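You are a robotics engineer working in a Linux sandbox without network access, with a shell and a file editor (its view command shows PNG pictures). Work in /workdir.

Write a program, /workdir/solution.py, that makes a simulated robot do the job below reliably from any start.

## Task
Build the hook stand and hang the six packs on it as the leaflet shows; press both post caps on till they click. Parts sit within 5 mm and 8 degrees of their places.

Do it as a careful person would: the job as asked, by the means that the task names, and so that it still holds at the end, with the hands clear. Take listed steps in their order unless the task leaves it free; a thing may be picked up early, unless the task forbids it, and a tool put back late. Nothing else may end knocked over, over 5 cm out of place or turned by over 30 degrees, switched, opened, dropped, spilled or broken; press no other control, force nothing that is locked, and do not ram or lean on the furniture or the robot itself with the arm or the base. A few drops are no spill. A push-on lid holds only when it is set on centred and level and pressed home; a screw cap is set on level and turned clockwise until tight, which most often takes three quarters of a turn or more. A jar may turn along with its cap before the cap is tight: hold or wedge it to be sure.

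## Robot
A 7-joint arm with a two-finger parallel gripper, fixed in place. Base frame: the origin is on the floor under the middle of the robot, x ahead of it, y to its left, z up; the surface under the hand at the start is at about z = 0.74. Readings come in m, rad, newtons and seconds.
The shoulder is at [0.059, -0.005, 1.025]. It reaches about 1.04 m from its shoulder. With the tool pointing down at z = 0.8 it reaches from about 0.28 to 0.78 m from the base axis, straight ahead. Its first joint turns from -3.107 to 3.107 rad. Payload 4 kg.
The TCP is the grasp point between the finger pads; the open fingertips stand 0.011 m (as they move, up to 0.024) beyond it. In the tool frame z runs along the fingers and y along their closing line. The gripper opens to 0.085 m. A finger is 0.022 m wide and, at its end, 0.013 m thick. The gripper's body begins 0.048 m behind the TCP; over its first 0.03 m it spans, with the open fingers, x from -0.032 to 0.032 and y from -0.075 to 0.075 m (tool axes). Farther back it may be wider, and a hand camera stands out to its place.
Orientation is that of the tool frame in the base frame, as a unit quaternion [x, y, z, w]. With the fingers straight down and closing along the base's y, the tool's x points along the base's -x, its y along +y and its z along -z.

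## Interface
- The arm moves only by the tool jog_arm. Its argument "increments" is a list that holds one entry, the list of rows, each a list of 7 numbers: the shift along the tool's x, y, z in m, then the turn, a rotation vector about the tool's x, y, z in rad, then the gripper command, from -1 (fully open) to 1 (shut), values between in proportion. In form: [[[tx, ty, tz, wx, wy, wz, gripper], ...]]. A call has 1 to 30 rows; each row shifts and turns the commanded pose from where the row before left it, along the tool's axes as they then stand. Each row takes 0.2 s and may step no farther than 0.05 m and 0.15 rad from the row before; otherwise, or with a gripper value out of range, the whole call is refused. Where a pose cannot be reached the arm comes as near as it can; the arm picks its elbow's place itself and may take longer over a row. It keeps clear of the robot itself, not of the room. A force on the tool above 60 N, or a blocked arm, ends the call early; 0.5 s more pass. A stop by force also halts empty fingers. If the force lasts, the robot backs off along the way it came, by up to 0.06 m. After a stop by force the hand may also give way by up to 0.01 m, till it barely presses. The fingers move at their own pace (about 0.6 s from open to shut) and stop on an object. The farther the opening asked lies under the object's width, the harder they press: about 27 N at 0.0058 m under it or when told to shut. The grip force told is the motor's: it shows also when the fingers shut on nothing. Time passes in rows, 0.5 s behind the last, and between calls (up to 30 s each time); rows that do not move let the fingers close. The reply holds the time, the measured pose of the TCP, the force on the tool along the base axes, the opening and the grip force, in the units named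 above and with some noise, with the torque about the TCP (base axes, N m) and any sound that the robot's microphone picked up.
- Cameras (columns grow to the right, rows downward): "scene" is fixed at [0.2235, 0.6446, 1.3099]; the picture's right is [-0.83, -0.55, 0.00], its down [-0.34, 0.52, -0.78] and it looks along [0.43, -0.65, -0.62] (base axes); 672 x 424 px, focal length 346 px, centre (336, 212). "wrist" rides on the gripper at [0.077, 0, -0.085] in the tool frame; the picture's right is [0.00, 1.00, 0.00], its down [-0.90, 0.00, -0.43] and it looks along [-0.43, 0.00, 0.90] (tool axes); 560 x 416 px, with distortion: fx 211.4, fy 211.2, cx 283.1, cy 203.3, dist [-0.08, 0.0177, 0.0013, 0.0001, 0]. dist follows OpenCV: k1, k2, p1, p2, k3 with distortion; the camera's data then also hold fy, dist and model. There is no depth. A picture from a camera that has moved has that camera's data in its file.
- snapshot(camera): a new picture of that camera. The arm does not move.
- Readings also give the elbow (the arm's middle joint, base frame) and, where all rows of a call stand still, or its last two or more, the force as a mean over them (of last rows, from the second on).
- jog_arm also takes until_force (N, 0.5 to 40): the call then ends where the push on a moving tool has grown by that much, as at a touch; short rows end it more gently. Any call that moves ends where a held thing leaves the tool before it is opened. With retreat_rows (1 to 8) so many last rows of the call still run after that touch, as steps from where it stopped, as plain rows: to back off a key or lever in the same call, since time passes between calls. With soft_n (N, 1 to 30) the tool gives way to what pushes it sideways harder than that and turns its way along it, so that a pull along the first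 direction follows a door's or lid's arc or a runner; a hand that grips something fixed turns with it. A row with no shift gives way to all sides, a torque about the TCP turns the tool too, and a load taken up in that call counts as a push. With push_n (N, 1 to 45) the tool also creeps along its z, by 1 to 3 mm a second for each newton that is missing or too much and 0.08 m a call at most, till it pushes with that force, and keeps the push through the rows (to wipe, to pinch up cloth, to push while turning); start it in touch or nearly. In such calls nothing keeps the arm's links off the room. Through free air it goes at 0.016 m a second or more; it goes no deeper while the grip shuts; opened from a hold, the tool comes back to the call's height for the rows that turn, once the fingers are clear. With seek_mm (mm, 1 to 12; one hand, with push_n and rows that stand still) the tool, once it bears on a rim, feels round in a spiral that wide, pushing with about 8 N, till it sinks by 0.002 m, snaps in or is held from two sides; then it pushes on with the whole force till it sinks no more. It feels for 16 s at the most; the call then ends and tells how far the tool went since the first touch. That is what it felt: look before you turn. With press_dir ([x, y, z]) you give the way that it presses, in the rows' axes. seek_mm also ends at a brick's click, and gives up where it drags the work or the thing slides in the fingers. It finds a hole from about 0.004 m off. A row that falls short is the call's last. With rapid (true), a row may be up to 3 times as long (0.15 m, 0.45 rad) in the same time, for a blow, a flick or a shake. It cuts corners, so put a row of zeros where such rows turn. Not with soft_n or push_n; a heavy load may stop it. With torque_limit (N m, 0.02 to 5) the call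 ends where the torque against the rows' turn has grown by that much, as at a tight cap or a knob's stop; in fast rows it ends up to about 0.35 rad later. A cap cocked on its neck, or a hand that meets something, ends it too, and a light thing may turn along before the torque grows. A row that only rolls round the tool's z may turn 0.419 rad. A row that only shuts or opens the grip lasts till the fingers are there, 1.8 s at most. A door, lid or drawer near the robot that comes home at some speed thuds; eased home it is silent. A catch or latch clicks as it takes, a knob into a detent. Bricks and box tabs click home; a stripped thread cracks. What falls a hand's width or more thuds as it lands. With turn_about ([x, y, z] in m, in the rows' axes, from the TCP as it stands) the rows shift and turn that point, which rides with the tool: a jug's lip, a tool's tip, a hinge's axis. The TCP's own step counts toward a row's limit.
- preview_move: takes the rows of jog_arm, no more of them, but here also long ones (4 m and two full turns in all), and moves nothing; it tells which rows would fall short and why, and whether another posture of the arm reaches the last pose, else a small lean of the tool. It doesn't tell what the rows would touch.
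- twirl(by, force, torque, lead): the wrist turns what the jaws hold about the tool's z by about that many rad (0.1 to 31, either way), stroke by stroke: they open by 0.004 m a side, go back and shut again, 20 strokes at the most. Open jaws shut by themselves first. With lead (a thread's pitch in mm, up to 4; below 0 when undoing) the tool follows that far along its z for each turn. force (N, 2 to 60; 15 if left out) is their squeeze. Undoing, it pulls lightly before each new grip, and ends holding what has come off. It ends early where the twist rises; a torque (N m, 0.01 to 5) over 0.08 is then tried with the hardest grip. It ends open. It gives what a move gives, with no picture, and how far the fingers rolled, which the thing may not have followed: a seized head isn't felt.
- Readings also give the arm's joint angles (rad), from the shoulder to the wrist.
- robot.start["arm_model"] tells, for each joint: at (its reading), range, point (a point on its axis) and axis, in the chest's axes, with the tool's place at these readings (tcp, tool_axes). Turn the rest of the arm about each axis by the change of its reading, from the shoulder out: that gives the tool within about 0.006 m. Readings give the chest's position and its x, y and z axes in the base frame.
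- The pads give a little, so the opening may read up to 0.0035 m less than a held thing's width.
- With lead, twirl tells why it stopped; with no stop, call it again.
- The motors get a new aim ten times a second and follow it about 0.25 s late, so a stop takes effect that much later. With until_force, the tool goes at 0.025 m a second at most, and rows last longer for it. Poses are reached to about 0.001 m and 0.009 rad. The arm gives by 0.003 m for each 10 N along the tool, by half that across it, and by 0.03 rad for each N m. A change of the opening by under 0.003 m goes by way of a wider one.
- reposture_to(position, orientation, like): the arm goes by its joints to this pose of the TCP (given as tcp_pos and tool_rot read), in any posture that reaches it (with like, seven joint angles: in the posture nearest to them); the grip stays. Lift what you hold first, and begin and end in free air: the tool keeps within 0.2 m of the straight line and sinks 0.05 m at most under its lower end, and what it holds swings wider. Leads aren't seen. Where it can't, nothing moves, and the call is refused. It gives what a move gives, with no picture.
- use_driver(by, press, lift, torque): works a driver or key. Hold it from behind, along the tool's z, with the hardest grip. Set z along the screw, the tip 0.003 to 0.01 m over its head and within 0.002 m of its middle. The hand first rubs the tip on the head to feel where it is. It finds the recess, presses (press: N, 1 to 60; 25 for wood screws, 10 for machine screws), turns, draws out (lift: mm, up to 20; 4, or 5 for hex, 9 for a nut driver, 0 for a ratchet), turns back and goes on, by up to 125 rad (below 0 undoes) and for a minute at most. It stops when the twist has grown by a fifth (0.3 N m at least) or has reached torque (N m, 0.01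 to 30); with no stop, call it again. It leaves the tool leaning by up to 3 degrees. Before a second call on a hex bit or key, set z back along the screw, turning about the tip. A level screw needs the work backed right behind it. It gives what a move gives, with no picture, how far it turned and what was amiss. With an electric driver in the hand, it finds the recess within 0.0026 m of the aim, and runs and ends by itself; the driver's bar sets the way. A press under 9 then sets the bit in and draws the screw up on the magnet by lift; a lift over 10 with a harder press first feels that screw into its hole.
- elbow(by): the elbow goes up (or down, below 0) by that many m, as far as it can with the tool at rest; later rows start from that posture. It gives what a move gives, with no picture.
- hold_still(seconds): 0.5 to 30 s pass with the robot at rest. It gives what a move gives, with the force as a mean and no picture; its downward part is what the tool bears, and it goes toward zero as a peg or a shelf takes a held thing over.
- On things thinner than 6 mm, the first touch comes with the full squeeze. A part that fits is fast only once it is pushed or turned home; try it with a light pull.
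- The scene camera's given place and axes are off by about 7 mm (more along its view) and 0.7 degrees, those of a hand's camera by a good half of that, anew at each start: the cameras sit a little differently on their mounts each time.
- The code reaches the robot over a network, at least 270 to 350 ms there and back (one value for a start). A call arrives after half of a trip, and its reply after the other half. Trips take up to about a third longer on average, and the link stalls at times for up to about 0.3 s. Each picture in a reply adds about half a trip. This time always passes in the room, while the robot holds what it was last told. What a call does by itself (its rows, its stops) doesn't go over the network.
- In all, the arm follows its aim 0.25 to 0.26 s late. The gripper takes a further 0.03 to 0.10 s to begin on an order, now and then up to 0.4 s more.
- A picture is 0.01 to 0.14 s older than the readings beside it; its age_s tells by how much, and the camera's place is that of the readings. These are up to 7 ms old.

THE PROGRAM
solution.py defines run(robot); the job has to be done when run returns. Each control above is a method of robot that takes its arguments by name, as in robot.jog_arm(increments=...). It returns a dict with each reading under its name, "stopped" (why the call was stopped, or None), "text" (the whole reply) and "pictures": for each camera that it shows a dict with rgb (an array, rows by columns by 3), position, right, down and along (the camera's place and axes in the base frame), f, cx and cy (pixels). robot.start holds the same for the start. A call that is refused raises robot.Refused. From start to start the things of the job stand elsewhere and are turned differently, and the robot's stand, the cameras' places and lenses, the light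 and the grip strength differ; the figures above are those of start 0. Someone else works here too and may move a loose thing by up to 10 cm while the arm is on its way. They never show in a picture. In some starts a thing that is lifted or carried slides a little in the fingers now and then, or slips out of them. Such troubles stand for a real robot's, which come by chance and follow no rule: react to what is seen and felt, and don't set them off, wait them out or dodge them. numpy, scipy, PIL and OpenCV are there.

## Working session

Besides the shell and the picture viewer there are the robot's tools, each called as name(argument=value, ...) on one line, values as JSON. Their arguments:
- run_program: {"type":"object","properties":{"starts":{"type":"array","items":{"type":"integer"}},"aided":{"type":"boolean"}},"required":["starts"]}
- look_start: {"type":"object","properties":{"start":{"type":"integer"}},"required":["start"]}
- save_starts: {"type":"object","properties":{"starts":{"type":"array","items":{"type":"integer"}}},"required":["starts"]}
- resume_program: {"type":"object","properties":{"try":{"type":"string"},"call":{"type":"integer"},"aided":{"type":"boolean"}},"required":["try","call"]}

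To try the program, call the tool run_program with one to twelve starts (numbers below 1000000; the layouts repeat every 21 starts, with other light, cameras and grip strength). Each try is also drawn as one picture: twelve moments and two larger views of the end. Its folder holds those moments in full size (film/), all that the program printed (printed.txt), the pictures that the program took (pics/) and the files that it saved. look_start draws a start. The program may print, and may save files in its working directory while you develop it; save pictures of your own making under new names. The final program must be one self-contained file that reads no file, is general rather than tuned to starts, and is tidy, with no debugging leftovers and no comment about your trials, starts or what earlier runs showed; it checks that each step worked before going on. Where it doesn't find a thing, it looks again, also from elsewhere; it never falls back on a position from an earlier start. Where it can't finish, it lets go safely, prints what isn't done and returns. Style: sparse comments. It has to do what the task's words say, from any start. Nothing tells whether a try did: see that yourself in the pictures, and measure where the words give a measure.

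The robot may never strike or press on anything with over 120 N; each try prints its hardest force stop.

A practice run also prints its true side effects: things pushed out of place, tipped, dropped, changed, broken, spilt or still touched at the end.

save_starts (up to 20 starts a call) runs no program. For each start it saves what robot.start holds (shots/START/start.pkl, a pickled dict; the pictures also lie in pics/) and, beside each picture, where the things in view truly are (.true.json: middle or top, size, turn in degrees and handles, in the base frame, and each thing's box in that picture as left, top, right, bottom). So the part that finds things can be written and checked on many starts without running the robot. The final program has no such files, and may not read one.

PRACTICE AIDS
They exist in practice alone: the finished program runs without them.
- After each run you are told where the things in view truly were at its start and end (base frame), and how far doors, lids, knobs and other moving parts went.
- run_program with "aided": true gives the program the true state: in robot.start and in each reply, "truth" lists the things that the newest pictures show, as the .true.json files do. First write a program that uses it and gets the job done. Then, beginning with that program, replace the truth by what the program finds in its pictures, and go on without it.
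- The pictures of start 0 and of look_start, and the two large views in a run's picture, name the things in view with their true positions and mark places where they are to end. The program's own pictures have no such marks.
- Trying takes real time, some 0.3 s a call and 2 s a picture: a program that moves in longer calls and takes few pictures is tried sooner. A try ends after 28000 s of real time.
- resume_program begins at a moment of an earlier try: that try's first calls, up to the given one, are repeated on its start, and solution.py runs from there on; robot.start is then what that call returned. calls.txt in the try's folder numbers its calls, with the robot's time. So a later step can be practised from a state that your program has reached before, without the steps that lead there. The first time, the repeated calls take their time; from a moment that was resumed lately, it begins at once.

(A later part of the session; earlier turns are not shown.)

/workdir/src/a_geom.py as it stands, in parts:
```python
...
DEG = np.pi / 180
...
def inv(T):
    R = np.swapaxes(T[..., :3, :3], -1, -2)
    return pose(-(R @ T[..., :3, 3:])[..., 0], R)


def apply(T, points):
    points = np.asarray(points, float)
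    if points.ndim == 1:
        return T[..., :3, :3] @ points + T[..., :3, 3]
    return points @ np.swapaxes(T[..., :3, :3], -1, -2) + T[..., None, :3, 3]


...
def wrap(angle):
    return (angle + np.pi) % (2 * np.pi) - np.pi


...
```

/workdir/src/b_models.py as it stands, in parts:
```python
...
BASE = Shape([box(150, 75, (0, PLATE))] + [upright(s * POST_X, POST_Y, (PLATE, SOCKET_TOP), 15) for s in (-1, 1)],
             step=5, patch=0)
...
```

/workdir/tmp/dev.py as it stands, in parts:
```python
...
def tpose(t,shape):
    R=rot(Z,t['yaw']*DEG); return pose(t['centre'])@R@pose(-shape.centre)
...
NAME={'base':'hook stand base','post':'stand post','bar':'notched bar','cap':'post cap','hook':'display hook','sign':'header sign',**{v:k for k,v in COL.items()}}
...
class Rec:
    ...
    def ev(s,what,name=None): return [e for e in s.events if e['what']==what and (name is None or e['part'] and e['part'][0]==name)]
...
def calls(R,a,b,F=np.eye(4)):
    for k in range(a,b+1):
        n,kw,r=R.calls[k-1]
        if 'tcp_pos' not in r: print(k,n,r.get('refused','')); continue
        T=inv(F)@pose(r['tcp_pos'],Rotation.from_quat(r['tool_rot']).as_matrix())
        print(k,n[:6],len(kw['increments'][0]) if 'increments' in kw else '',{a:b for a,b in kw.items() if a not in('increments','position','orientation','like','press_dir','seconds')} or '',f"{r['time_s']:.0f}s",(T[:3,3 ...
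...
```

run_program(starts=[105,106,107,108,109,110,111,112,115,119,122,123], aided=true)

```text
start 105: the program ran to its end; ended at 2369 s after 979 calls; force stops 0; side effects: none; picture: runs/012_start105/film.png
truly, at the start (base frame, m): hook stand base middle [0.509, 0.039, 0.763], turned 177.0 degrees; notched bar middle [0.465, -0.153, 0.763], turned -1.0 degrees; stand post middle [0.502, -0.286, 0.845], turned -91.0 degrees; stand post middle [0.582, -0.288, 0.845], turned -91.0 degrees; display hook middle [0.726, 0.488, 0.758], turned 107.0 degrees; rim block pack middle [0.685, 0.266, 0.78], turned 92.0 degrees; rim block pack middle [0.418, 0.171, 0.789], turned 119.0 degrees; display hook middle [0.495, 0.479, 0.765], turned -158.0 degrees; drain powder pack middle [0.559, 0.205, 0.789], turned 77.0 degrees; drain powder pack middle [0.496, 0.189, 0.789], turned -137.0 degrees; display hook middle [0.534, 0.321, 0.766], turned -112.0 degrees; camphor tablet pack middle [0.349, 0.203, 0.789], turned 110.0 degrees; camphor tablet pack middle [0.76, 0.315, 0.789], turned -140.0 degrees; header sign middle [0.463, -0.218, 0.801], turned -1.0 degrees; post cap middle [0.614, -0.306, 0.758], turned 6.0 degrees; post cap middle [0.385, -0.079, 0.75], turned 172.0 degrees
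truly, at the end (base frame, m): hook stand base middle [0.509, 0.039, 0.763], turned 177.0 degrees; notched bar middle [0.508, 0.004, 0.912], turned -2.0 degrees; stand post middle [0.635, -0.004, 0.845], turned -30.0 degrees; stand post middle [0.38, 0.007, 0.845], turned -105.0 degrees; display hook middle [0.429, 0.055, 0.916], turned 178.0 degrees; rim block pack middle [0.59, 0.064, 0.863], turned -3.0 degrees; rim block pack middle [0.589, 0.032, 0.865], turned 178.0 degrees; display hook middle [0.59, 0.049, 0.916], turned 178.0 degrees; drain powder pack middle [0.511, 0.064, 0.863], turned -2.0 degrees; drain powder pack middle [0.51, 0.033, 0.865], turned 178.0 degrees; display hook middle [0.51, 0.052, 0.916], turned 178.0 degrees; camphor tablet pack middle [0.428, 0.036, 0.865], turned 178.0 degrees; camphor tablet pack middle [0.529, 0.356, 0.797], turned 62.0 degrees; header sign middle [0.465, 0.2, 0.788], turned 91.0 degrees; post cap middle [0.636, -0.001, 0.941], turned 11.0 degrees; post cap middle [0.38, 0.009, 0.941], turned 177.0 degrees
Stopped: the header sign would not go to its place. Not done: the front green pack, the header sign

start 106: the program ran to its end; ended at 2130 s after 912 calls; force stops 0; side effects: none; picture: runs/012_start106/film.png
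truly, at the start (base frame, m): hook stand base middle [0.52, 0.111, 0.763], turned -93.0 degrees; notched bar middle [0.494, -0.103, 0.763], turned -3.0 degrees; stand post middle [0.526, -0.237, 0.845], turned -93.0 degrees; stand post middle [0.606, -0.242, 0.845], turned -93.0 degrees; display hook middle [0.271, 0.396, 0.746], turned -99.0 degrees; rim block pack middle [0.452, 0.296, 0.789], turned 180.0 degrees; rim block pack middle [0.461, 0.47, 0.797], turned 96.0 degrees; display hook middle [0.631, 0.268, 0.761], turned -176.0 degrees; drain powder pack middle [0.33, 0.086, 0.789], turned -111.0 degrees; drain powder pack middle [0.333, 0.195, 0.789], turned 154.0 degrees; display hook middle [0.636, 0.553, 0.761], turned 110.0 degrees; camphor tablet pack middle [0.42, 0.576, 0.789], turned -24.0 degrees; camphor tablet pack middle [0.306, 0.556, 0.789], turned 80.0 degrees; header sign middle [0.49, -0.168, 0.801], turned -3.0 degrees; post cap middle [0.39, 0.019, 0.75], turned 179.0 degrees; post cap middle [0.346, -0.32, 0.75], turned 168.0 degrees
truly, at the end (base frame, m): hook stand base middle [0.52, 0.111, 0.763], turned -93.0 degrees; notched bar middle [0.554, 0.109, 0.912], turned 87.0 degrees; stand post middle [0.564, 0.237, 0.845], turned -63.0 degrees; stand post middle [0.55, -0.019, 0.845], turned -93.0 degrees; display hook middle [0.51, 0.191, 0.916], turned -93.0 degrees; rim block pack middle [0.531, 0.19, 0.865], turned 87.0 degrees; rim block pack middle [0.499, 0.192, 0.863], turned 87.0 degrees; display hook middle [0.506, 0.113, 0.916], turned -93.0 degrees; drain powder pack middle [0.33, 0.086, 0.789], turned -111.0 degrees; drain powder pack middle [0.528, 0.111, 0.865], turned -93.0 degrees; display hook middle [0.501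, 0.032, 0.916], turned -93.0 degrees; camphor tablet pack middle [0.42, 0.576, 0.789], turned -23.0 degrees; camphor tablet pack middle [0.523, 0.03, 0.865], turned 87.0 degrees; header sign middle [0.49, -0.168, 0.801], turned -3.0 degrees; post cap middle [0.546, -0.018, 0.941], turned -140.0 degrees; post cap middle [0.56, 0.237, 0.941], turned -41.0 degrees
Stopped: the front blue pack would not go to its place. Not done: the front blue pack, the front orange pack, the front green pack, the header sign

start 107: the program ran to its end; ended at 42 s after 20 calls; force stops 0; side effects: none; picture: runs/012_start107/film.png
truly, at the start (base frame, m): hook stand base middle [0.55, 0.07, 0.763], turned -95.0 degrees; notched bar middle [0.307, -0.247, 0.755], turned -87.0 degrees; stand post middle [0.525, -0.277, 0.845], turned -90.0 degrees; stand post middle [0.605, -0.277, 0.845], turned -90.0 degrees; display hook middle [0.398, 0.357, 0.772], turned -139.0 degrees; rim block pack middle [0.355, 0.02, 0.789], turned 73.0 degrees; rim block pack middle [0.4, 0.486, 0.797], turned -90.0 degrees; display hook middle [0.706, 0.402, 0.746], turned 132.0 degrees; drain powder pack middle [0.327, 0.112, 0.789], turned 132.0 degrees; drain powder pack middle [0.315, 0.251, 0.789], turned 147.0 degrees; display hook middle [0.48, 0.331, 0.766], turned -174.0 degrees; camphor tablet pack middle [0.308, 0.415, 0.789], turned -85.0 degrees; camphor tablet pack middle [0.396, 0.191, 0.789], turned 78.0 degrees; header sign middle [0.485, -0.21, 0.801], turned 0.0 degrees; post cap middle [0.672, -0.334, 0.75], turned -31.0 degrees; post cap middle [0.528, -0.358, 0.75], turned 116.0 degrees
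truly, at the end (base frame, m): hook stand base middle [0.55, 0.07, 0.763], turned -95.0 degrees; notched bar middle [0.307, -0.247, 0.755], turned -87.0 degrees; stand post middle [0.525, -0.277, 0.845], turned -90.0 degrees; stand post middle [0.605, -0.277, 0.845], turned -90.0 degrees; display hook middle [0.398, 0.357, 0.772], turned -139.0 degrees; rim block pack middle [0.355, 0.02, 0.789], turned 73.0 degrees; rim block pack middle [0.4, 0.486, 0.797], turned -90.0 degrees; display hook middle [0.706, 0.402, 0.746], turned 132.0 degrees; drain powder pack middle [0.327, 0.112, 0.789], turned 132.0 degrees; drain powder pack middle [0.315, 0.251, 0.789], turned 147.0 degrees; display hook middle [0.48, 0.331, 0.766], turned -174.0 degrees; camphor tablet pack middle [0.308, 0.415, 0.789], turned -85.0 degrees; camphor tablet pack middle [0.396, 0.191, 0.789], turned 78.0 degrees; header sign middle [0.485, -0.21, 0.801], turned 0.0 degrees; post cap middle [0.672, -0.334, 0.75], turned -31.0 degrees; post cap middle [0.528, -0.358, 0.75], turned 116.0 degrees
Stopped: the base is nowhere to be seen. Not done: a post, a post, the notched bar, a post cap, a post cap, a hook, a hook, a hook, the rear blue pack, the rear orange pack, the rear green pack, the front blue pack, the front orange pack, the front green pack, the header sign

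start 108: the program ran to its end; ended at 1575 s after 695 calls; force stops 0; side effects: hook pack green1 is still touched; picture: runs/012_start108/film.png
truly, at the start (base frame, m): hook stand base middle [0.412, 0.436, 0.763], turned -41.0 degrees; notched bar middle [0.742, 0.158, 0.755], turned 47.0 degrees; stand post middle [0.638, 0.175, 0.845], turned -45.0 degrees; stand post middle [0.694, 0.232, 0.845], turned -45.0 degrees; display hook middle [0.276, 0.799, 0.758], turned 68.0 degrees; rim block pack middle [0.317, 0.66, 0.797], turned 131.0 degrees; rim block pack middle [0.123, 0.603, 0.797], turned 136.0 degrees; display hook middle [0.18, 0.651, 0.766], turned -141.0 degrees; drain powder pack middle [0.291, 0.301, 0.789], turned 31.0 degrees; drain powder pack middle [0.198, 0.545, 0.797], turned -32.0 degrees; display hook middle [0.24, 0.367, 0.758], turned 35.0 degrees; camphor tablet pack middle [0.033, 0.675, 0.794], turned 143.0 degrees; camphor tablet pack middle [0.301, 0.526, 0.759], turned -148.0 degrees; header sign middle [0.562, 0.194, 0.801], turned 45.0 degrees; post cap middle [0.429, 0.076, 0.75], turned 11.0 degrees; post cap middle [0.383, 0.298, 0.75], turned 37.0 degrees
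truly, at the end (base frame, m): hook stand base middle [0.412, 0.436, 0.763], turned -41.0 degrees; notched bar middle [0.435, 0.462, 0.912], turned 139.0 degrees; stand post middle [0.341, 0.548, 0.845], turned -11.0 degrees; stand post middle [0.533, 0.379, 0.845], turned -42.0 degrees; display hook middle [0.463, 0.373, 0.916], turned -41.0 degrees; rim block pack middle [0.354, 0.492, 0.865], turned 138.0 degrees; rim block pack middle [0.334, 0.468, 0.863], turned 138.0 degrees; display hook middle [0.343, 0.479, 0.916], turned -41.0 degrees; drain powder pack middle [0.396, 0.417, 0.863], turned 139.0 degrees; drain powder pack middle [0.418, 0.442, 0.865], turned -41.0 degrees; camphor tablet pack middle [0.476, 0.387, 0.865], turned -41.0 degrees; camphor tablet pack middle [0.302, 0.525, 0.805], turned -148.0 degrees; header sign middle [0.562, 0.194, 0.801], turned 45.0 degrees; post cap middle [0.531, 0.377, 0.941], turned -71.0 degrees; pack board middle [0.143, 0.603, 0.764], turned -39.0 degrees; hook stand leaflet middle [0.563, 0.616, 0.873], turned -49.0 degrees
.py", line 1885, in fetch
    part = min(choice, key=effort) if len(choice) > 1 else choice[0]
                                                           ~~~~~~^^^
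IndexError: list index out of range

start 109: the program ran to its end; ended at 2105 s after 903 calls; force stops 0; side effects: none; picture: runs/012_start109/film.png
truly, at the start (base frame, m): hook stand base middle [0.53, 0.125, 0.763], turned -90.0 degrees; notched bar middle [0.494, -0.101, 0.763], turned 1.0 degrees; stand post middle [0.536, -0.232, 0.845], turned -89.0 degrees; stand post middle [0.616, -0.232, 0.845], turned -89.0 degrees; display hook middle [0.521, 0.355, 0.766], turned -99.0 degrees; rim block pack middle [0.479, 0.54, 0.797], turned 32.0 degrees; rim block pack middle [0.633, 0.541, 0.797], turned -99.0 degrees; display hook middle [0.461, 0.449, 0.766], turned 175.0 degrees; drain powder pack middle [0.305, 0.357, 0.794], turned -180.0 degrees; drain powder pack middle [0.741, 0.43, 0.789], turned -88.0 degrees; display hook middle [0.627, 0.177, 0.758], turned 0.0 degrees; camphor tablet pack middle [0.364, 0.241, 0.789], turned 17.0 degrees; camphor tablet pack middle [0.343, 0.574, 0.789], turned 176.0 degrees; header sign middle [0.495, -0.166, 0.801], turned 1.0 degrees; post cap middle [0.389, 0.117, 0.75], turned 109.0 degrees; post cap middle [0.418, -0.012, 0.75], turned 9.0 degrees
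truly, at the end (base frame, m): hook stand base middle [0.53, 0.125, 0.763], turned -90.0 degrees; notched bar middle [0.565, 0.125, 0.912], turned 90.0 degrees; stand post middle [0.567, 0.253, 0.845], turned 2.0 degrees; stand post middle [0.568, -0.003, 0.845], turned -97.0 degrees; display hook middle [0.517, 0.205, 0.916], turned -90.0 degrees; rim block pack middle [0.536, 0.205, 0.865], turned -89.0 degrees; rim block pack middle [0.502, 0.205, 0.863], turned 90.0 degrees; display hook middle [0.517, 0.125, 0.916], turned -90.0 degrees; drain powder pack middle [0.305, 0.357, 0.794], turned -180.0 degrees; drain powder pack middle [0.536, 0.125, 0.865], turned -89.0 degrees; display hook middle [0.518, 0.045, 0.916], turned -90.0 degrees; camphor tablet pack middle [0.537, 0.045, 0.866], turned -90.0 degrees; camphor tablet pack middle [0.343, 0.574, 0.789], turned 176.0 degrees; header sign middle [0.495, -0.166, 0.801], turned 1.0 degrees; post cap middle [0.565, -0.003, 0.941], turned 57.0 degrees; post cap middle [0.564, 0.254, 0.941], turned 51.0 degrees
Stopped: the front blue pack would not go to its place. Not done: the front blue pack, the front orange pack, the front green pack, the header sign

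start 110: the program ran to its end; ended at 2189 s after 934 calls; force stops 0; side effects: none; picture: runs/012_start110/film.png
truly, at the start (base frame, m): hook stand base middle [0.328, 0.421, 0.763], turned -137.0 degrees; notched bar middle [0.461, 0.368, 0.755], turned 51.0 degrees; stand post middle [0.631, 0.218, 0.845], turned -51.0 degrees; stand post middle [0.693, 0.269, 0.845], turned -51.0 degrees; display hook middle [0.132, 0.865, 0.758], turned 135.0 degrees; rim block pack middle [0.192, 0.499, 0.789], turned -144.0 degrees; rim block pack middle [0.179, 0.636, 0.797], turned -6.0 degrees; display hook middle [0.467, 0.587, 0.758], turned 76.0 degrees; drain powder pack middle [0.244, 0.552, 0.789], turned 28.0 degrees; drain powder pack middle [0.324, 0.864, 0.789], turned 106.0 degrees; display hook middle [0.109, 0.702, 0.766], turned 27.0 degrees; camphor tablet pack middle [0.127, 0.465, 0.789], turned 25.0 degrees; camphor tablet pack middle [0.212, 0.69, 0.797], turned -61.0 degrees; header sign middle [0.558, 0.245, 0.801], turned 39.0 degrees; post cap middle [0.634, 0.4, 0.758], turned 164.0 degrees; post cap middle [0.491, 0.28, 0.758], turned -10.0 degrees
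truly, at the end (base frame, m): hook stand base middle [0.328, 0.421, 0.763], turned -137.0 degrees; notched bar middle [0.353, 0.396, 0.912], turned 44.0 degrees; stand post middle [0.447, 0.483, 0.845], turned -16.0 degrees; stand post middle [0.262, 0.306, 0.845], turned -56.0 degrees; display hook middle [0.261, 0.375, 0.916], turned -136.0 degrees; rim block pack middle [0.368, 0.496, 0.863], turned -136.0 degrees; rim block pack middle [0.389, 0.473, 0.865], turned -136.0 degrees; display hook middle [0.377, 0.486, 0.916], turned -136.0 degrees; drain powder pack middle [0.332, 0.418, 0.865], turned 44.0 degrees; drain powder pack middle [0.311, 0.44, 0.863], turned -130.0 degrees; display hook middle [0.32, 0.431, 0.916], turned -136.0 degrees; camphor tablet pack middle [0.252, 0.385, 0.863], turned 43.0 degrees; camphor tablet pack middle [0.274, 0.362, 0.865], turned -136.0 degrees; header sign middle [0.352, 0.398, 0.948], turned 44.0 degrees; post cap middle [0.26, 0.308, 0.941], turned 172.0 degrees; post cap middle [0.445, 0.485, 0.941], turned -6.0 degrees
Stopped: the header sign would not go to its place. Not done: the header sign

start 111: the program did not end by itself; ended at 178 s after 67 calls; force stops 0; side effects: none; picture: runs/012_start111/film.png
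truly, at the start (base frame, m): hook stand base middle [0.377, 0.461, 0.763], turned -46.0 degrees; notched bar middle [0.481, 0.276, 0.763], turned 45.0 degrees; stand post middle [0.602, 0.211, 0.845], turned -45.0 degrees; stand post middle [0.659, 0.267, 0.845], turned -45.0 degrees; display hook middle [0.101, 0.739, 0.766], turned 91.0 degrees; rim block pack middle [0.235, 0.617, 0.797], turned -101.0 degrees; rim block pack middle [0.192, 0.685, 0.797], turned -68.0 degrees; display hook middle [0.202, 0.816, 0.75], turned -56.0 degrees; drain powder pack middle [0.271, 0.29, 0.789], turned 129.0 degrees; drain powder pack middle [0.261, 0.391, 0.789], turned 88.0 degrees; display hook middle [0.54, 0.461, 0.758], turned 57.0 degrees; camphor tablet pack middle [0.163, 0.363, 0.789], turned 53.0 degrees; camphor tablet pack middle [0.12, 0.433, 0.789], turned 14.0 degrees; header sign middle [0.527, 0.23, 0.801], turned 45.0 degrees; post cap middle [0.626, 0.109, 0.75], turned -13.0 degrees; post cap middle [0.46, 0.021, 0.75], turned -128.0 degrees
truly, at the end (base frame, m): hook stand base middle [0.377, 0.461, 0.763], turned -46.0 degrees; notched bar middle [0.481, 0.276, 0.763], turned 45.0 degrees; stand post middle [0.602, 0.211, 0.845], turned -45.0 degrees; stand post middle [0.659, 0.267, 0.845], turned -45.0 degrees; display hook middle [0.101, 0.739, 0.766], turned 91.0 degrees; rim block pack middle [0.235, 0.617, 0.797], turned -101.0 degrees; rim block pack middle [0.192, 0.685, 0.797], turned -68.0 degrees; display hook middle [0.202, 0.816, 0.75], turned -56.0 degrees; drain powder pack middle [0.271, 0.29, 0.789], turned 129.0 degrees; drain powder pack middle [0.261, 0.391, 0.789], turned 88.0 degrees; display hook middle [0.54, 0.461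, 0.758], turned 57.0 degrees; camphor tablet pack middle [0.163, 0.363, 0.789], turned 53.0 degrees; camphor tablet pack middle [0.12, 0.433, 0.789], turned 14.0 degrees; header sign middle [0.527, 0.23, 0.801], turned 45.0 degrees; post cap middle [0.626, 0.109, 0.75], turned -13.0 degrees; post cap middle [0.46, 0.021, 0.75], turned -128.0 degrees

start 112: the program ran to its end; ended at 2516 s after 1044 calls; force stops 0; side effects: none; picture: runs/012_start112/film.png
truly, at the start (base frame, m): hook stand base middle [0.388, -0.265, 0.763], turned -133.0 degrees; notched bar middle [0.205, -0.41, 0.763], turned -45.0 degrees; stand post middle [0.14, -0.532, 0.845], turned -135.0 degrees; stand post middle [0.196, -0.588, 0.845], turned -135.0 degrees; display hook middle [0.547, -0.069, 0.766], turned 124.0 degrees; rim block pack middle [0.323, -0.03, 0.789], turned 89.0 degrees; rim block pack middle [0.478, 0.129, 0.789], turned 6.0 degrees; display hook middle [0.769, -0.096, 0.758], turned -39.0 degrees; drain powder pack middle [0.17, -0.183, 0.789], turned 118.0 degrees; drain powder pack middle [0.578, 0.17, 0.789], turned 110.0 degrees; display hook middle [0.599, -0.126, 0.766], turned 114.0 degrees; camphor tablet pack middle [0.339, -0.109, 0.789], turned 50.0 degrees; camphor tablet pack middle [0.58, -0.254, 0.793], turned 63.0 degrees; header sign middle [0.159, -0.456, 0.801], turned -45.0 degrees; post cap middle [-0.03, -0.442, 0.75], turned 86.0 degrees; post cap middle [0.133, -0.241, 0.75], turned 71.0 degrees
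truly, at the end (base frame, m): hook stand base middle [0.388, -0.265, 0.763], turned -133.0 degrees; notched bar middle [0.415, -0.29, 0.912], turned 47.0 degrees; stand post middle [0.503, -0.197, 0.845], turned -116.0 degrees; stand post middle [0.33, -0.385, 0.845], turned -147.0 degrees; display hook middle [0.379, -0.258, 0.916], turned -133.0 degrees; rim block pack middle [0.447, -0.21, 0.865], turned -118.0 degrees; rim block pack middle [0.461, -0.222, 0.797], turned -132.0 degrees; display hook middle [0.326, -0.316, 0.916], turned -133.0 degrees; drain powder pack middle [0.366, -0.246, 0.863], turned -122.0 degrees; drain powder pack middle [0.393, -0.27, 0.865], turned 48.0 degrees; display hook middle [0.434, -0.198, 0.916], turned -133.0 degrees; camphor tablet pack middle [0.316, -0.307, 0.863], turned -132.0 degrees; camphor tablet pack middle [0.339, -0.328, 0.865], turned -132.0 degrees; header sign middle [0.413, -0.289, 0.948], turned 47.0 degrees; post cap middle [0.328, -0.384, 0.941], turned 93.0 degrees; post cap middle [0.502, -0.196, 0.941], turned 65.0 degrees
Stopped: the header sign would not go to its place. Not done: the front blue pack, the header sign

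start 115: the program ran to its end; ended at 1776 s after 766 calls; force stops 0; side effects: none; picture: runs/012_start115/film.png
truly, at the start (base frame, m): hook stand base middle [0.457, 0.009, 0.763], turned 95.0 degrees; notched bar middle [0.535, -0.195, 0.763], turned 0.0 degrees; stand post middle [0.575, -0.327, 0.845], turned -90.0 degrees; stand post middle [0.655, -0.327, 0.845], turned -90.0 degrees; display hook middle [0.434, 0.268, 0.761], turned -68.0 degrees; rim block pack middle [0.531, 0.374, 0.797], turned -97.0 degrees; rim block pack middle [0.646, 0.158, 0.789], turned 70.0 degrees; display hook middle [0.58, 0.319, 0.766], turned -1.0 degrees; drain powder pack middle [0.637, 0.02, 0.789], turned 113.0 degrees; drain powder pack middle [0.337, 0.303, 0.789], turned 96.0 degrees; display hook middle [0.739, 0.313, 0.758], turned -5.0 degrees; camphor tablet pack middle [0.56, 0.23, 0.797], turned 126.0 degrees; camphor tablet pack middle [0.355, 0.502, 0.789], turned -72.0 degrees; header sign middle [0.535, -0.26, 0.801], turned 0.0 degrees; post cap middle [0.651, -0.09, 0.75], turned -172.0 degrees; post cap middle [0.471, -0.401, 0.75], turned -148.0 degrees
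truly, at the end (base frame, m): hook stand base middle [0.457, 0.009, 0.763], turned 95.0 degrees; notched bar middle [0.422, 0.006, 0.912], turned 95.0 degrees; stand post middle [0.431, -0.122, 0.845], turned -116.0 degrees; stand post middle [0.408, 0.133, 0.845], turned -10.0 degrees; display hook middle [0.462, 0.09, 0.916], turned 95.0 degrees; rim block pack middle [0.489, -0.069, 0.863], turned -85.0 degrees; rim block pack middle [0.46, -0.072, 0.865], turned 94.0 degrees; display hook middle [0.477, -0.07, 0.916], turned 95.0 degrees; drain powder pack middle [0.637, 0.02, 0.789], turned 113.0 degrees; drain powder pack middle [0.45, 0.009, 0.865], turned 94.0 degrees; display hook middle [0.47, 0.011, 0.916], turned 95.0 degrees; camphor tablet pack middle [0.562, 0.231, 0.797], turned 126.0 degrees; camphor tablet pack middle [0.444, 0.088, 0.865], turned 95.0 degrees; header sign middle [0.535, -0.26, 0.801], turned 0.0 degrees; post cap middle [0.434, -0.122, 0.941], turned -152.0 degrees; post cap middle [0.41, 0.133, 0.941], turned -54.0 degrees
Stopped: the front blue pack would not go to its place. Not done: the front blue pack, the front orange pack, the front green pack, the header sign

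start 119: the program ran to its end; ended at 2284 s after 980 calls; force stops 0; side effects: none; picture: runs/012_start119/film.png
truly, at the start (base frame, m): hook stand base middle [0.555, 0.056, 0.763], turned 164.0 degrees; notched bar middle [0.529, -0.358, 0.755], turned 169.0 degrees; stand post middle [0.588, -0.275, 0.845], turned -90.0 degrees; stand post middle [0.668, -0.275, 0.845], turned -90.0 degrees; display hook middle [0.566, 0.247, 0.75], turned 32.0 degrees; rim block pack middle [0.444, 0.383, 0.797], turned 83.0 degrees; rim block pack middle [0.529, 0.352, 0.797], turned 174.0 degrees; display hook middle [0.717, 0.374, 0.762], turned -58.0 degrees; drain powder pack middle [0.396, 0.551, 0.789], turned 168.0 degrees; drain powder pack middle [0.348, 0.393, 0.789], turned -2.0 degrees; display hook middle [0.455, 0.306, 0.762], turned 82.0 degrees; camphor tablet pack middle [0.749, 0.516, 0.75], turned -69.0 degrees; camphor tablet pack middle [0.355, 0.291, 0.789], turned 98.0 degrees; header sign middle [0.548, -0.208, 0.801], turned 0.0 degrees; post cap middle [0.359, -0.12, 0.75], turned 2.0 degrees; post cap middle [0.572, -0.165, 0.758], turned 72.0 degrees
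truly, at the end (base frame, m): hook stand base middle [0.555, 0.056, 0.763], turned 164.0 degrees; notched bar middle [0.545, 0.022, 0.912], turned 164.0 degrees; stand post middle [0.667, -0.016, 0.845], turned -52.0 degrees; stand post middle [0.421, 0.056, 0.845], turned -46.0 degrees; display hook middle [0.482, 0.09, 0.916], turned 164.0 degrees; rim block pack middle [0.63, 0.029, 0.865], turned 163.0 degrees; rim block pack middle [0.639, 0.057, 0.863], turned 164.0 degrees; display hook middle [0.635, 0.045, 0.916], turned 164.0 degrees; drain powder pack middle [0.375, -0.363, 0.789], turned -60.0 degrees; drain powder pack middle [0.553, 0.049, 0.865], turned -17.0 degrees; display hook middle [0.558, 0.068, 0.916], turned 164.0 degrees; camphor tablet pack middle [0.749, 0.516, 0.75], turned -69.0 degrees; camphor tablet pack middle [0.476, 0.069, 0.866], turned 163.0 degrees; header sign middle [0.548, -0.208, 0.801], turned 0.0 degrees; post cap middle [0.422, 0.059, 0.941], turned 71.0 degrees; post cap middle [0.668, -0.014, 0.941], turned 61.0 degrees
Stopped: the header sign would not go to its place. Not done: the front orange pack, the front green pack, the header sign

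start 122: the program ran to its end; ended at 2779 s after 1196 calls; force stops 0; side effects: hook bar is still touched; picture: runs/012_start122/film.png
truly, at the start (base frame, m): hook stand base middle [0.286, 0.402, 0.763], turned -134.0 degrees; notched bar middle [0.516, 0.24, 0.763], turned 45.0 degrees; stand post middle [0.638, 0.175, 0.845], turned -45.0 degrees; stand post middle [0.694, 0.232, 0.845], turned -45.0 degrees; display hook middle [0.112, 0.694, 0.766], turned 108.0 degrees; rim block pack middle [0.158, 0.616, 0.797], turned 98.0 degrees; rim block pack middle [0.306, 0.744, 0.781], turned 128.0 degrees; display hook middle [-0.011, 0.642, 0.758], turned 137.0 degrees; drain powder pack middle [0.213, 0.483, 0.789], turned -149.0 degrees; drain powder pack middle [0.213, 0.664, 0.797], turned -128.0 degrees; display hook middle [0.172, 0.572, 0.755], turned -93.0 degrees; camphor tablet pack middle [0.032, 0.457, 0.789], turned 171.0 degrees; camphor tablet pack middle [0.367, 0.313, 0.789], turned -106.0 degrees; header sign middle [0.562, 0.194, 0.801], turned 45.0 degrees; post cap middle [0.348, 0.176, 0.75], turned 131.0 degrees; post cap middle [0.778, 0.256, 0.75], turned -172.0 degrees
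truly, at the end (base frame, m): hook stand base middle [0.286, 0.402, 0.763], turned -134.0 degrees; notched bar middle [0.312, 0.378, 0.912], turned 46.0 degrees; stand post middle [0.402, 0.468, 0.845], turned 16.0 degrees; stand post middle [0.225, 0.284, 0.845], turned -86.0 degrees; display hook middle [0.277, 0.412, 0.916], turned -134.0 degrees; rim block pack middle [0.345, 0.457, 0.865], turned 47.0 degrees; rim block pack middle [0.444, 0.398, 0.789], turned -60.0 degrees; display hook middle [0.332, 0.469, 0.916], turned -134.0 degrees; drain powder pack middle [0.29, 0.4, 0.865], turned -134.0 degrees; drain powder pack middle [0.221, 0.666, 0.797], turned -129.0 degrees; display hook middle [0.222, 0.354, 0.916], turned -134.0 degrees; camphor tablet pack middle [0.401, 0.3, 0.789], turned 150.0 degrees; camphor tablet pack middle [0.497, 0.444, 0.765], turned -158.0 degrees; header sign middle [0.562, 0.194, 0.801], turned 45.0 degrees; post cap middle [0.399, 0.471, 0.941], turned 138.0 degrees; post cap middle [0.223, 0.285, 0.941], turned 168.0 degrees
  File "solution.py", line 2086, in call
    if time.time()-_T0>_LIMIT*60: raise RuntimeError('wall clock')
                                  ^^^^^^^^^^^^^^^^^^^^^^^^^^^^^^^^
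RuntimeError: wall clock

start 123: the program ran to its end; ended at 2369 s after 960 calls; force stops 0; side effects: none; picture: runs/012_start123/film.png
truly, at the start (base frame, m): hook stand base middle [0.47, 0.136, 0.763], turned -92.0 degrees; notched bar middle [0.49, -0.049, 0.755], turned 0.0 degrees; stand post middle [0.475, -0.227, 0.845], turned -90.0 degrees; stand post middle [0.555, -0.227, 0.845], turned -90.0 degrees; display hook middle [0.398, 0.524, 0.752], turned 59.0 degrees; rim block pack middle [0.727, 0.509, 0.789], turned -92.0 degrees; rim block pack middle [0.244, 0.336, 0.793], turned -22.0 degrees; display hook middle [0.386, 0.352, 0.773], turned -49.0 degrees; drain powder pack middle [0.529, 0.393, 0.797], turned -3.0 degrees; drain powder pack middle [0.342, 0.196, 0.789], turned 50.0 degrees; display hook middle [0.603, 0.164, 0.758], turned 1.0 degrees; camphor tablet pack middle [0.309, 0.606, 0.756], turned -30.0 degrees; camphor tablet pack middle [0.274, 0.239, 0.789], turned 143.0 degrees; header sign middle [0.435, -0.16, 0.801], turned 0.0 degrees; post cap middle [0.265, 0.054, 0.75], turned 77.0 degrees; post cap middle [0.483, -0.124, 0.758], turned 122.0 degrees
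truly, at the end (base frame, m): hook stand base middle [0.47, 0.136, 0.763], turned -92.0 degrees; notched bar middle [0.507, 0.135, 0.912], turned 88.0 degrees; stand post middle [0.504, 0.007, 0.845], turned -46.0 degrees; stand post middle [0.514, 0.263, 0.845], turned 12.0 degrees; display hook middle [0.456, 0.057, 0.916], turned -92.0 degrees; rim block pack middle [0.449, 0.217, 0.863], turned -92.0 degrees; rim block pack middle [0.479, 0.216, 0.865], turned 88.0 degrees; display hook middle [0.462, 0.217, 0.916], turned -92.0 degrees; drain powder pack middle [0.477, 0.137, 0.865], turned 96.0 degrees; drain powder pack middle [0.459, 0.368, 0.797], turned -91.0 degrees; display hook middle [0.459, 0.138, 0.916], turned -92.0 degrees; camphor tablet pack middle [0.309, 0.606, 0.756], turned -30.0 degrees; camphor tablet pack middle [0.477, 0.056, 0.866], turned -92.0 degrees; header sign middle [0.435, -0.16, 0.801], turned 0.0 degrees; post cap middle [0.502, 0.007, 0.941], turned 127.0 degrees; post cap middle [0.512, 0.263, 0.941], turned -168.0 degrees
Stopped: the front blue pack would not go to its place. Not done: the front blue pack, the front orange pack, the front green pack, the header sign
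```

```bash
cd /workdir
for r in runs/012*; do echo $r $(tail -1 $r/log.txt | cut -c1-60); done; cat > tmp/lg.sh <<'E'
#!/bin/bash
# lg.sh run from-pattern n
sed -n "/$2/,\$p" /workdir/runs/$1/log.txt | head -${3:-40} | sed 's/stopped in row \([0-9]*\): the force on the tool changed[^[]*/STOP\1 /; s/ c[0-9]* w[0-9]*//; s/\(\.[0-9]\)[0-9][0-9] /\1 /g' | cut -c1-${4:-150}
E
chmod +x tmp/lg.sh; tmp/lg.sh 012_start110 'rear blue' 90
```

```text
runs/012_start105 979 2369s c334 w55 end
runs/012_start106 912 2129s c272 w47 end
runs/012_start107 20 42s c8 w1 end
runs/012_start108 695 1575s c240 w37 end
runs/012_start109 903 2104s c303 w48 end
runs/012_start110 934 2188s c274 w50 end
runs/012_start111 67 177s c42 w4 inspect cap 0.29 0.43 <err -0.0,0.7,1.5 t85/
runs/012_start112 1044 2516s c350 w58 end
runs/012_start115 766 1775s c243 w41 end
runs/012_start119 980 2283s c332 w52 end
runs/012_start122 1196 2779s c375 w62 end
runs/012_start123 960 2368s c320 w50 end
346 800s --- the rear blue pack 
354 831s inspect blue 0.51 0.52  <err 0.3,-1.2,-0.3 t0/0>
354 831s neighbour green 0.59 0.81  <err 0.6,-0.9,0.0 t0/0>
354 831s neighbour orange 0.58 0.58  <err 0.1,-0.4,-0.0 t0/0>
354 831s plan blue 1.10 4 False 38 0.16 
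359 846s pick blue 4 0.81 [0.1 6.6] [-0.2 0.1 -0.0 2.1 0.5 -1.1]  <err 0.2,-1.2,-0.3 t0/0>
363 854s grip None 50 51.60 40.50 [-0.1 0.4 2.1] [-0.1 -0.0 -0.2 -2.1 -0.1 5.6] 
368 868s in hand 0.52 [-0.2 -0.0 0.2 1.3 -17.4 0.3] 0.59 [-1.0 -0.0 1.2 3.2 -14.7 -0.2]  <err -0.2,-0.9,0.3 t1/1>
368 868s stand 0.92 0.66 [0.3 0.4 -0.0 -0.0 0.0 0.393] 
371 877s thread None [-0.3 0.6 -0.653] [-0.1 0.6 0.200] 
384 914s placed blue 0.61 2.66 1.35 [0.5 0.4 -2.6 15.7 -11.8 -12.9]  <err 0.5,-0.8,-0.0 t1/1>
384 914s --- the rear orange pack 
391 939s inspect orange 0.64 0.64  <err -0.0,-0.3,0.2 t0/0>
391 939s neighbour blue 0.62 0.22  <err 0.6,-0.4,0.2 t0/0>
391 939s plan orange 2.31 14 False 50 0.50 
396 951s pick orange 14 0.96 [0.2 7.5] [-0.3 -0.1 -0.2 0.2 4.4 -6.0]  <err 0.0,-0.4,0.0 t0/0>
400 959s grip None 50 49.20 39.60 [-0.4 0.1 0.400] [-0.1 0.0 0.1 -1.2 0.5 0.290] 
405 969s in hand 0.63 [0.3 0.0 0.3 -0.0 0.9 0.154] 0.66 [-2.5 -0.0 -0.3 -1.0 -98.1 1.3]  <err 0.3,-0.8,-0.4 t0/0>
405 969s stand 0.93 0.45 [0.2 0.3 -0.0 -0.0 -0.0 -0.749] 
409 978s thread None [0.6 0.6 -0.004] [-0.3 0.6 -0.300] 
422 1014s placed orange 0.64 2.46 1.05 [0.3 1.6 -2.3 18.2 2.2 0.9]  <err 0.1,-0.5,-0.6 t1/1>
422 1014s --- the rear green pack 
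430 1039s inspect green 0.68 0.68  <err 0.5,-0.6,-0.3 t0/0>
430 1039s plan green 1.53 17 False 40 0.43 
435 1052s pick green 17 0.65 [0.9 11.9] [0.2 -0.3 0.4 -5.4 -2.3 -2.1]  <err 0.4,-0.5,0.1 t0/0>
439 1060s grip None 50 49.20 40.60 [-0.8 -0.5 -0.100] [0.1 0.1 -0.9 -1.0 2.2 0.9] 
444 1073s in hand 0.38 [-0.0 0.0 0.3 -0.4 -4.3 0.2] 0.42 [-7.4 0.0 3.7 -0.8 142.9 0.5]  <err 0.7,-1.0,0.0 t0/0>
444 1073s stand 0.84 2.29 [-0.7 2.1 0.0 -0.0 0.0 0.9] 
461 1112s stand anew 0.84 0.86 [0.1 0.2 0.0 -0.0 0.0 0.108] 
464 1119s in hand 0.39 [-0.0 -0.0 0.0 -0.4 -0.1 0.305] 0.41 [-7.4 0.0 3.3 -0.6 147.8 0.4]  <err 0.5,-1.2,0.2 t0/0>
468 1128s thread None [0.4 0.8 -0.291] [0.0 0.4 -0.200] 
481 1152s placed green 0.57 2.29 1.22 [0.9 1.4 -2.2 17.7 -11.1 4.2]  <err 0.6,-1.1,-0.5 t1/1>
481 1152s --- the front blue pack 
489 1169s inspect blue 0.67 0.66  <err 0.2,-0.9,-0.0 t0/0>
489 1169s neighbour green 0.67 2.27  <err -0.2,-1.0,0.1 t0/0>
489 1169s plan blue 2.52 164 False 75 0.09 
494 1181s pick blue 164 0.64 [0.8 1.9] [-0.1 -0.3 0.1 -2.8 1.0 -0.9]  <err 0.2,-1.0,0.1 t0/0>
498 1188s grip None 50 50.00 40.00 [-0.7 -0.2 -0.900] [0.1 -0.0 0.7 1.0 0.8 -0.648] 
503 1197s in hand 0.44 [-0.1 -0.0 0.1 0.4 -3.5 -0.2] 0.44 [-6.8 0.0 1.4 0.1 146.3 -0.7]  <err 0.5,-1.4,-0.1 t0/0>
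503 1197s stand 0.83 1.89 [0.3 1.6 -0.0 -0.0 0.0 -2.1] 
519 1238s stand anew 0.84 0.76 [0.1 0.2 0.0 -0.0 0.0 0.763] 
523 1247s in hand 0.45 [-0.0 -0.0 0.0 0.2 -0.6 -0.131] 0.45 [-6.5 0.0 1.2 -0.0 146.4 -0.6]  <err 1.2,-0.8,-0.3 t0/0>
528 1256s thread None [0.4 -0.9 -0.358] [0.4 0.1 -0.700] 
540 1282s placed blue 0.61 3.66 0.70 [0.4 -0.8 -3.4 11.6 0.9 -4.0]  <err 0.5,-0.7,-0.5 t1/1>
548 1308s placed blue 0.60 3.51 0.94 [0.4 -0.8 -3.1 14.5 2.9 -7.0]  <err 0.4,-0.7,-0.2 t1/1>
548 1308s --- the front blue pack 
548 1308s plan blue 0.48 0 False 75 0.11 
553 1321s pick blue 0 0.84 [2.9 5.5] [0.0 -0.0 -0.1 -0.1 -1.2 1.9]  <err 0.4,-0.7,-0.4 t1/1>
556 1328s grip None 50 51.60 39.80 [-0.5 -0.3 -0.500] [-0.5 -0.2 0.3 -1.8 0.8 2.0] 
560 1335s in hand 0.50 [-0.2 0.0 0.2 0.5 -5.1 -0.4] 0.49 [-1.7 -0.0 0.7 -0.1 -27.5 -0.2]  <err 0.1,-0.3,-0.2 t0/1>
560 1335s stand 0.92 0.76 [0.6 -0.2 0.0 -0.0 -0.0 0.228] 
565 1344s thread None [-0.1 0.7 0.456] [0.0 0.3 -0.600] 
577 1373s placed blue 0.65 3.38 1.29 [0.8 1.3 -3.3 18.6 -12.6 -1.6]  <err 0.9,-0.8,0.5 t1/1>
577 1373s --- the front orange pack 
584 1392s inspect orange 0.64 0.64  <err 0.7,-0.8,0.1 t0/0>
584 1392s plan orange 6.52 258 True 99 0.45 
589 1408s pick orange 258 0.97 [0.9 9.0] [0.3 -0.1 0.0 -2.7 -4.0 -4.8]  <err 0.6,-0.8,0.1 t0/0>
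594 1417s grip None 20 19.80 40.70 [-0.2 0.1 -0.300] [0.1 -0.6 0.4 -2.6 -5.1 3.2] 
600 1436s in hand 0.83 [0.0 -0.0 0.3 -1.0 -5.0 0.2] 0.92 [-0.8 -0.1 1.9 -1.9 19.2 0.0]  <err -0.5,-0.5,-0.5 t0/0>
602 1442s set down STOP8 [-0.6 0.1 -0.5 -3.5 -3.6 -2.3] 
614 1472s inspect orange 0.89 0.88  <err 0.5,0.4,-0.0 t0/0>
614 1472s plan orange 1.65 23 False 97 0.36 
620 1488s pick orange 23 0.64 [0.3 12.3] [0.6 -0.1 -0.1 -2.5 3.4 1.3]  <err 0.8,-0.3,-0.1 t0/0>
625 1497s grip None 50 49.30 39.50 [0.2 0.3 0.100] [-0.2 0.1 -0.0 -1.6 -1.0 -7.8] 
631 1517s in hand 0.40 [-0.2 0.0 0.2 -0.2 -6.9 0.2] 0.44 [-7.2 0.0 2.6 -0.9 161.3 0.8]  <err 0.9,-0.8,-0.2 t0/0>
631 1517s stand 0.85 2.27 [-0.3 2.1 -0.0 -0.0 0.0 -1.3] 
648 1557s stand anew 0.56 0.81 [0.2 0.1 0.0 -0.0 0.0 -0.960] 
651 1564s in hand 0.41 [-0.0 0.0 0.2 -0.0 -2.4 0.2] 0.43 [-7.2 0.0 2.4 -0.3 169.6 0.5]  <err 0.5,-0.6,-0.8 t0/1>
655 1572s thread None [0.4 -0.0 0.157] [-0.2 -0.1 -1.400] 
667 1598s placed orange 0.47 2.29 0.93 [0.5 0.7 -2.3 10.8 -4.8 -11.2]  <err 0.2,-0.9,0.4 t1/1>
667 1598s --- the front green pack 
675 1623s inspect green 0.66 0.66  <err 0.3,-0.9,-0.0 t0/0>
675 1623s plan green 1.87 3 False 74 0.33 
680 1633s pick green 3 0.56 [0.3 3.9] [0.3 0.1 0.1 1.9 2.3 5.9]  <err -0.1,-1.1,0.0 t0/0>
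684 1642s grip None 50 49.30 40.30 [-1.1 -0.2 0.900] [-0.5 0.2 -0.2 -1.7 1.1 -1.4] 
689 1652s in hand 0.23 [0.0 0.0 0.1 -0.0 -2.0 -0.0] 0.34 [-1.6 -0.0 1.6 -0.1 -31.5 0.4]  <err -0.3,-0.9,-0.2 t0/0>
689 1652s stand 0.91 0.58 [-0.0 0.5 0.0 -0.0 0.0 0.311] 
692 1659s thread None [-0.3 0.3 -0.429] [0.4 -0.6 -0.200] 
703 1683s placed green 0.58 2.86 2.68 [2.0 2.8 -2.6 36.1 -29.6 -1.1]  <err 0.8,-1.2,-0.2 t3/2>
703 1683s --- the header sign 
711 1702s inspect sign 0.80 0.81  <err -0.0,-0.3,0.1 t0/0>
711 1702s plan sign 0.17 7 False 27 0.09 
716 1711s pick sign 7 0.99 [0.3 1.125] [0.3 0.8 -0.0 12.8 -0.8 0.2]  <err 0.0,0.0,0.1 t1/0>
721 1719s grip None 4 3.90 36.70 [-0.7 0.0 -0.700] [0.4 0.7 -0.1 -9.4 -3.4 1.6] 
727 1730s in hand 0.91 [0.0 -0.0 0.0 -0.1 -0.5 -0.321] 0.95 [0.5 -0.1 0.6 -0.3 -15.4 -0.1]  <err -0.1,-1.3,-0.1 t0/0>
727 1730s stand 0.94 0.68 [0.1 -0.6 -0.0 -0.0 0.0 0.102] 
729 1734s in True [0.1 0.0 -21.9 0.7 -0.8 -1.0] 21.88 [-1.3 -0.4 1.000] False 
730 1743s !! jog_arm None stopped in row 3: it sank and bears again, or is held from two sides; the commanded pose is now the measured one 
730 1743s seek stopped in row 3: it sank and bears again, or is held from two sides; the commanded pose is now the measured one 0.78 [-0.5 0.1 -0.100]
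742 1766s placed sign 0.69 6.17 4.52 [0.3 -2.3 0.6 78.6 1.0 5.1]  <err 1.2,-1.2,-0.1 t4/3>
```

```bash
cd /workdir; export OMP_NUM_THREADS=1 OPENBLAS_NUM_THREADS=1; cat > tmp/t19.py <<'E'
exec(open('tmp/dev.py').read())
for run in sys.argv[1:]:
    R=Rec(run); B=[t for c in R.calls for t in c[2].get('truth') or [] if t['name']==NAME['base']][0]; F=inv(tpose(B,BASE)); out=[]
    for e in R.ev('placed'):
        th=R.calls[e['call']-1][2].get('truth') or []
        def g(n): return [(apply(F,t['centre'])*1000,t['tilt'],wrap((t['yaw']-B['yaw'])*2*DEG)/2/DEG) for t in th if t['name']==NAME[n] and t['centre'][2]>.84]
        if e['part'][0]=='post': continue
        b=g('bar'); h=sorted(g('hook'),key=lambda x:x[0][0])
        out.append(f"{e['part'][0][:2]}:"+(f"{b[0][0][0]:.0f},{b[0][0][1]:.1f}" if b else '?')+('/'+','.join(f"{x[1]:.0f}" for x in h) if h else ''))
    print(run,*out)
    print('   ',*[f"{n[:2]}({p[0]:.0f},{p[1]:.0f},{p[2]:.0f} t{t:.0f} y{y:.0f})" for n in ('hook','blue','orange','green','sign') for p,t,y in g(n)])
E
python tmp/t19.py 012_start{105,106,109,110,112,115,119,123}
```

```text
012_start105 ba:-0,40.0 ca:-0,40.0 ca:-1,40.0 ho:-0,40.0/2 ho:-0,39.1/3,3 ho:-1,39.0/3,3,3 bl:-1,37.0/4,4,4 or:-1,37.0/4,4,4 gr:-1,37.0/4,4,4 bl:-1,36.0/5,5,5 bl:-1,36.0/5,5,5 bl:-1,36.0/5,5,5 or:-1,35.0/5,5,5 gr:-1,35.0/5,5,5 gr:-1,35.0/5,5,5 gr:-1,35.0/5,5,5 gr:-1,35.0/5,5,5
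    ho(81,-12,176 t5 y1) ho(-80,-14,176 t5 y1) ho(-0,-13,176 t5 y1) bl(-80,-29,123 t1 y0) bl(-80,3,125 t1 y0) or(-1,-25,123 t1 y0) or(-1,6,125 t1 y1) gr(81,7,125 t1 y1) gr(81,-33,122 t1 y1)
012_start106 ba:-0,40.0 ca:-0,40.0 ca:-0,40.0 ho:-0,40.0/2 ho:-0,39.1/3,3 ho:-0,39.1/3,3,3 bl:0,35.1/5,5,5 bl:0,35.1/5,5,5 bl:0,35.1/5,5,5 bl:0,35.1/5,5,5 bl:0,34.1/5,5,5 bl:0,34.1/5,5,5 bl:0,34.1/5,5,5 bl:0,34.1/5,5,5 bl:0,34.1/5,5,5 or:0,34.1/5,5,5 gr:0,34.1/5,5,5 bl:0,34.1/6,5,5 bl:0,34.1/6,5,5 bl:0,34.1/6,5,5 bl:0,34.1/6,5,5 bl:0,34.1/6,5,5 bl:0,34.1/6,5,5 bl:0,34.1/6,5,5 bl:0,34.1/6,5,5 bl:0,34.1/6,5,5 bl:0,34.1/6,5,5 bl:0,34.1/6,5,5 bl:0,34.1/6,5,5
    ho(-79,-14,176 t6 y0) ho(-1,-14,176 t5 y0) ho(80,-15,176 t5 y0) bl(-79,7,125 t1 y0) bl(-80,-25,123 t1 y0) or(-0,8,125 t1 y0) gr(81,7,125 t1 y0)
012_start109 ba:0,40.0 ca:0,39.0 ca:0,39.0 ho:0,39.0/3 ho:0,39.0/3,3 ho:0,39.0/3,3,3 bl:0,38.0/4,4,4 or:0,38.0/4,4,4 gr:0,38.0/4,4,4 gr:0,38.0/4,4,4 gr:0,37.0/4,4,4 bl:0,36.0/5,5,5 bl:0,36.0/5,5,5 bl:0,35.0/5,5,5 bl:0,35.0/5,5,5 bl:0,35.0/5,5,5 bl:0,35.0/5,5,5 bl:0,35.0/5,5,5 bl:0,35.0/5,5,5
    ho(-80,-13,176 t5 y0) ho(0,-13,176 t5 y0) ho(80,-12,176 t5 y0) bl(-80,6,125 t1 y1) bl(-80,-28,123 t1 y0) or(0,6,125 t1 y1) gr(80,7,126 t1 y0)
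012_start110 ba:-1,40.3 ca:-1,40.3 ca:-1,40.3 ho:-1,39.6/2 ho:-1,38.9/3,3 ho:-1,38.9/3,3,3 bl:-1,38.2/4,4,4 or:-1,38.2/4,4,4 gr:-1,37.5/4,4,4 bl:-1,37.5/4,4,4 bl:-1,37.5/4,4,4 bl:-1,36.1/5,5,5 or:-1,36.1/5,5,5 gr:-1,36.1/5,5,5 si:-1,35.3/5,5,5 si:-1,35.3/5,5,5 si:-1,35.3/6,6,6 si:-1,35.3/6,6,6 si:-1,35.3/6,6,6 si:-1,35.3/6,6,6 si:-1,35.3/6,6,6 si:-1,35.3/6,6,6 si:-1,35.3/6,6,6 si:-1,35.3/6,6,6 si:-1,35.3/5,5,5 si:-1,35.3/5,5,5
    ho(80,-12,176 t5 y1) ho(-80,-14,176 t5 y1) ho(-1,-13,176 t5 y1) bl(-80,-28,123 t2 y1) bl(-80,4,125 t1 y1) or(-1,5,125 t1 y1) or(-1,-25,123 t1 y7) gr(80,-26,123 t2 y0) gr(80,6,125 t1 y1) si(-2,33,208 t3 y1)
012_start112 ba:-1,40.4 ca:-1,40.4 ca:-1,40.4 ho:-1,40.4/2 ho:-0,39.6/3,3 ho:-0,39.6/4,4,4 bl:-1,38.9/3,3,3 bl:-1,38.9/3,3,3 bl:-1,38.9/4,4,4 or:-1,38.9/4,4,4 gr:-1,38.9/4,4,4 or:-0,38.2/4,4,4 gr:-0,36.8/5,5,5 si:-0,36.8/5,5,5 si:-0,36.8/5,5,5 si:-0,36.8/5,5,5 si:-0,36.8/5,5,5 si:-0,36.8/5,5,5 si:-0,36.8/5,5,5 si:-0,36.8/5,5,5 si:-0,36.8/5,5,5 si:-0,36.8/5,5,5 si:-0,36.8/5,5,5 si:-0,36.8/5,5,5 si:-0,36.8/5,5,5
    ho(1,-11,176 t5 y0) ho(80,-11,176 t5 y0) ho(-80,-12,176 t5 y0) bl(-80,6,125 t1 y15) or(1,-29,123 t1 y11) or(0,7,125 t1 y1) gr(80,-24,123 t1 y1) gr(79,7,125 t1 y1) si(1,35,208 t3 y0)
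012_start115 ba:-0,40.2 ca:-0,40.2 ca:-0,40.2 ho:-1,39.2/2 ho:-1,39.2/2,2 ho:-1,39.2/3,3,3 bl:-1,37.2/4,4,4 or:-1,37.2/4,4,4 gr:-1,37.2/4,4,4 bl:0,36.1/5,5,5 bl:0,36.1/5,5,5 bl:0,35.1/5,5,5 bl:0,35.1/5,5,5 bl:0,35.1/5,5,5 bl:0,35.1/5,5,5 bl:0,35.1/5,5,5 bl:0,35.1/5,5,5 bl:0,35.1/5,5,5 bl:0,35.1/5,5,5
    ho(80,-12,176 t5 y0) ho(-80,-13,176 t5 y0) ho(1,-13,176 t5 y0) bl(-80,-25,123 t1 y0) bl(-81,4,125 t1 y-1) or(1,7,125 t1 y-1) gr(80,6,125 t1 y0)
012_start119 ba:1,39.8 ca:1,40.8 ca:1,39.8 ho:1,39.8/3 ho:0,39.6/3,3 ho:0,39.6/3,3,3 bl:0,38.6/4,3,3 or:1,36.7/5,5,4 or:1,36.7/5,5,4 or:-0,36.4/5,5,5 or:-0,36.4/5,5,5 or:0,35.4/5,5,5 gr:0,35.4/5,5,5 bl:0,35.4/5,5,5 or:0,35.4/5,5,5 or:0,35.4/5,5,5
    ho(80,-13,176 t5 y0) ho(-80,-11,176 t5 y0) ho(0,-12,176 t5 y0) bl(-80,5,125 t1 y0) bl(-80,-24,123 t1 y0) or(-1,-38,122 t1 y-1) or(-0,8,125 t1 y-1) gr(80,9,126 t1 y-1)
012_start123 ba:-0,40.0 ca:-0,40.0 ca:-0,40.0 ho:-0,40.0/3 ho:-0,40.0/3,3 ho:-0,40.0/4,4,4 bl:-0,39.0/4,4,4 or:-0,38.0/4,4,4 or:-0,38.0/4,4,4 or:-0,38.0/4,4,4 gr:-0,38.0/4,4,4 gr:-0,38.0/4,4,4 bl:-0,37.0/5,5,5 bl:-0,37.0/5,5,5 bl:-0,37.0/5,5,5 bl:-0,37.0/5,5,5 bl:-0,37.0/5,5,5 bl:-0,37.0/5,5,5 bl:-0,37.0/5,5,5 bl:-0,37.0/5,5,5 bl:-0,37.0/5,5,5 bl:-0,37.0/5,5,5 bl:-0,37.0/5,5,5 bl:-0,37.0/5,5,5
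    ho(79,-11,176 t5 y0) ho(-81,-11,176 t5 y0) ho(-2,-11,176 t5 y0) bl(-80,-24,123 t1 y0) bl(-80,6,125 t1 y0) or(-1,7,125 t1 y8) gr(80,10,126 t1 y0)
```

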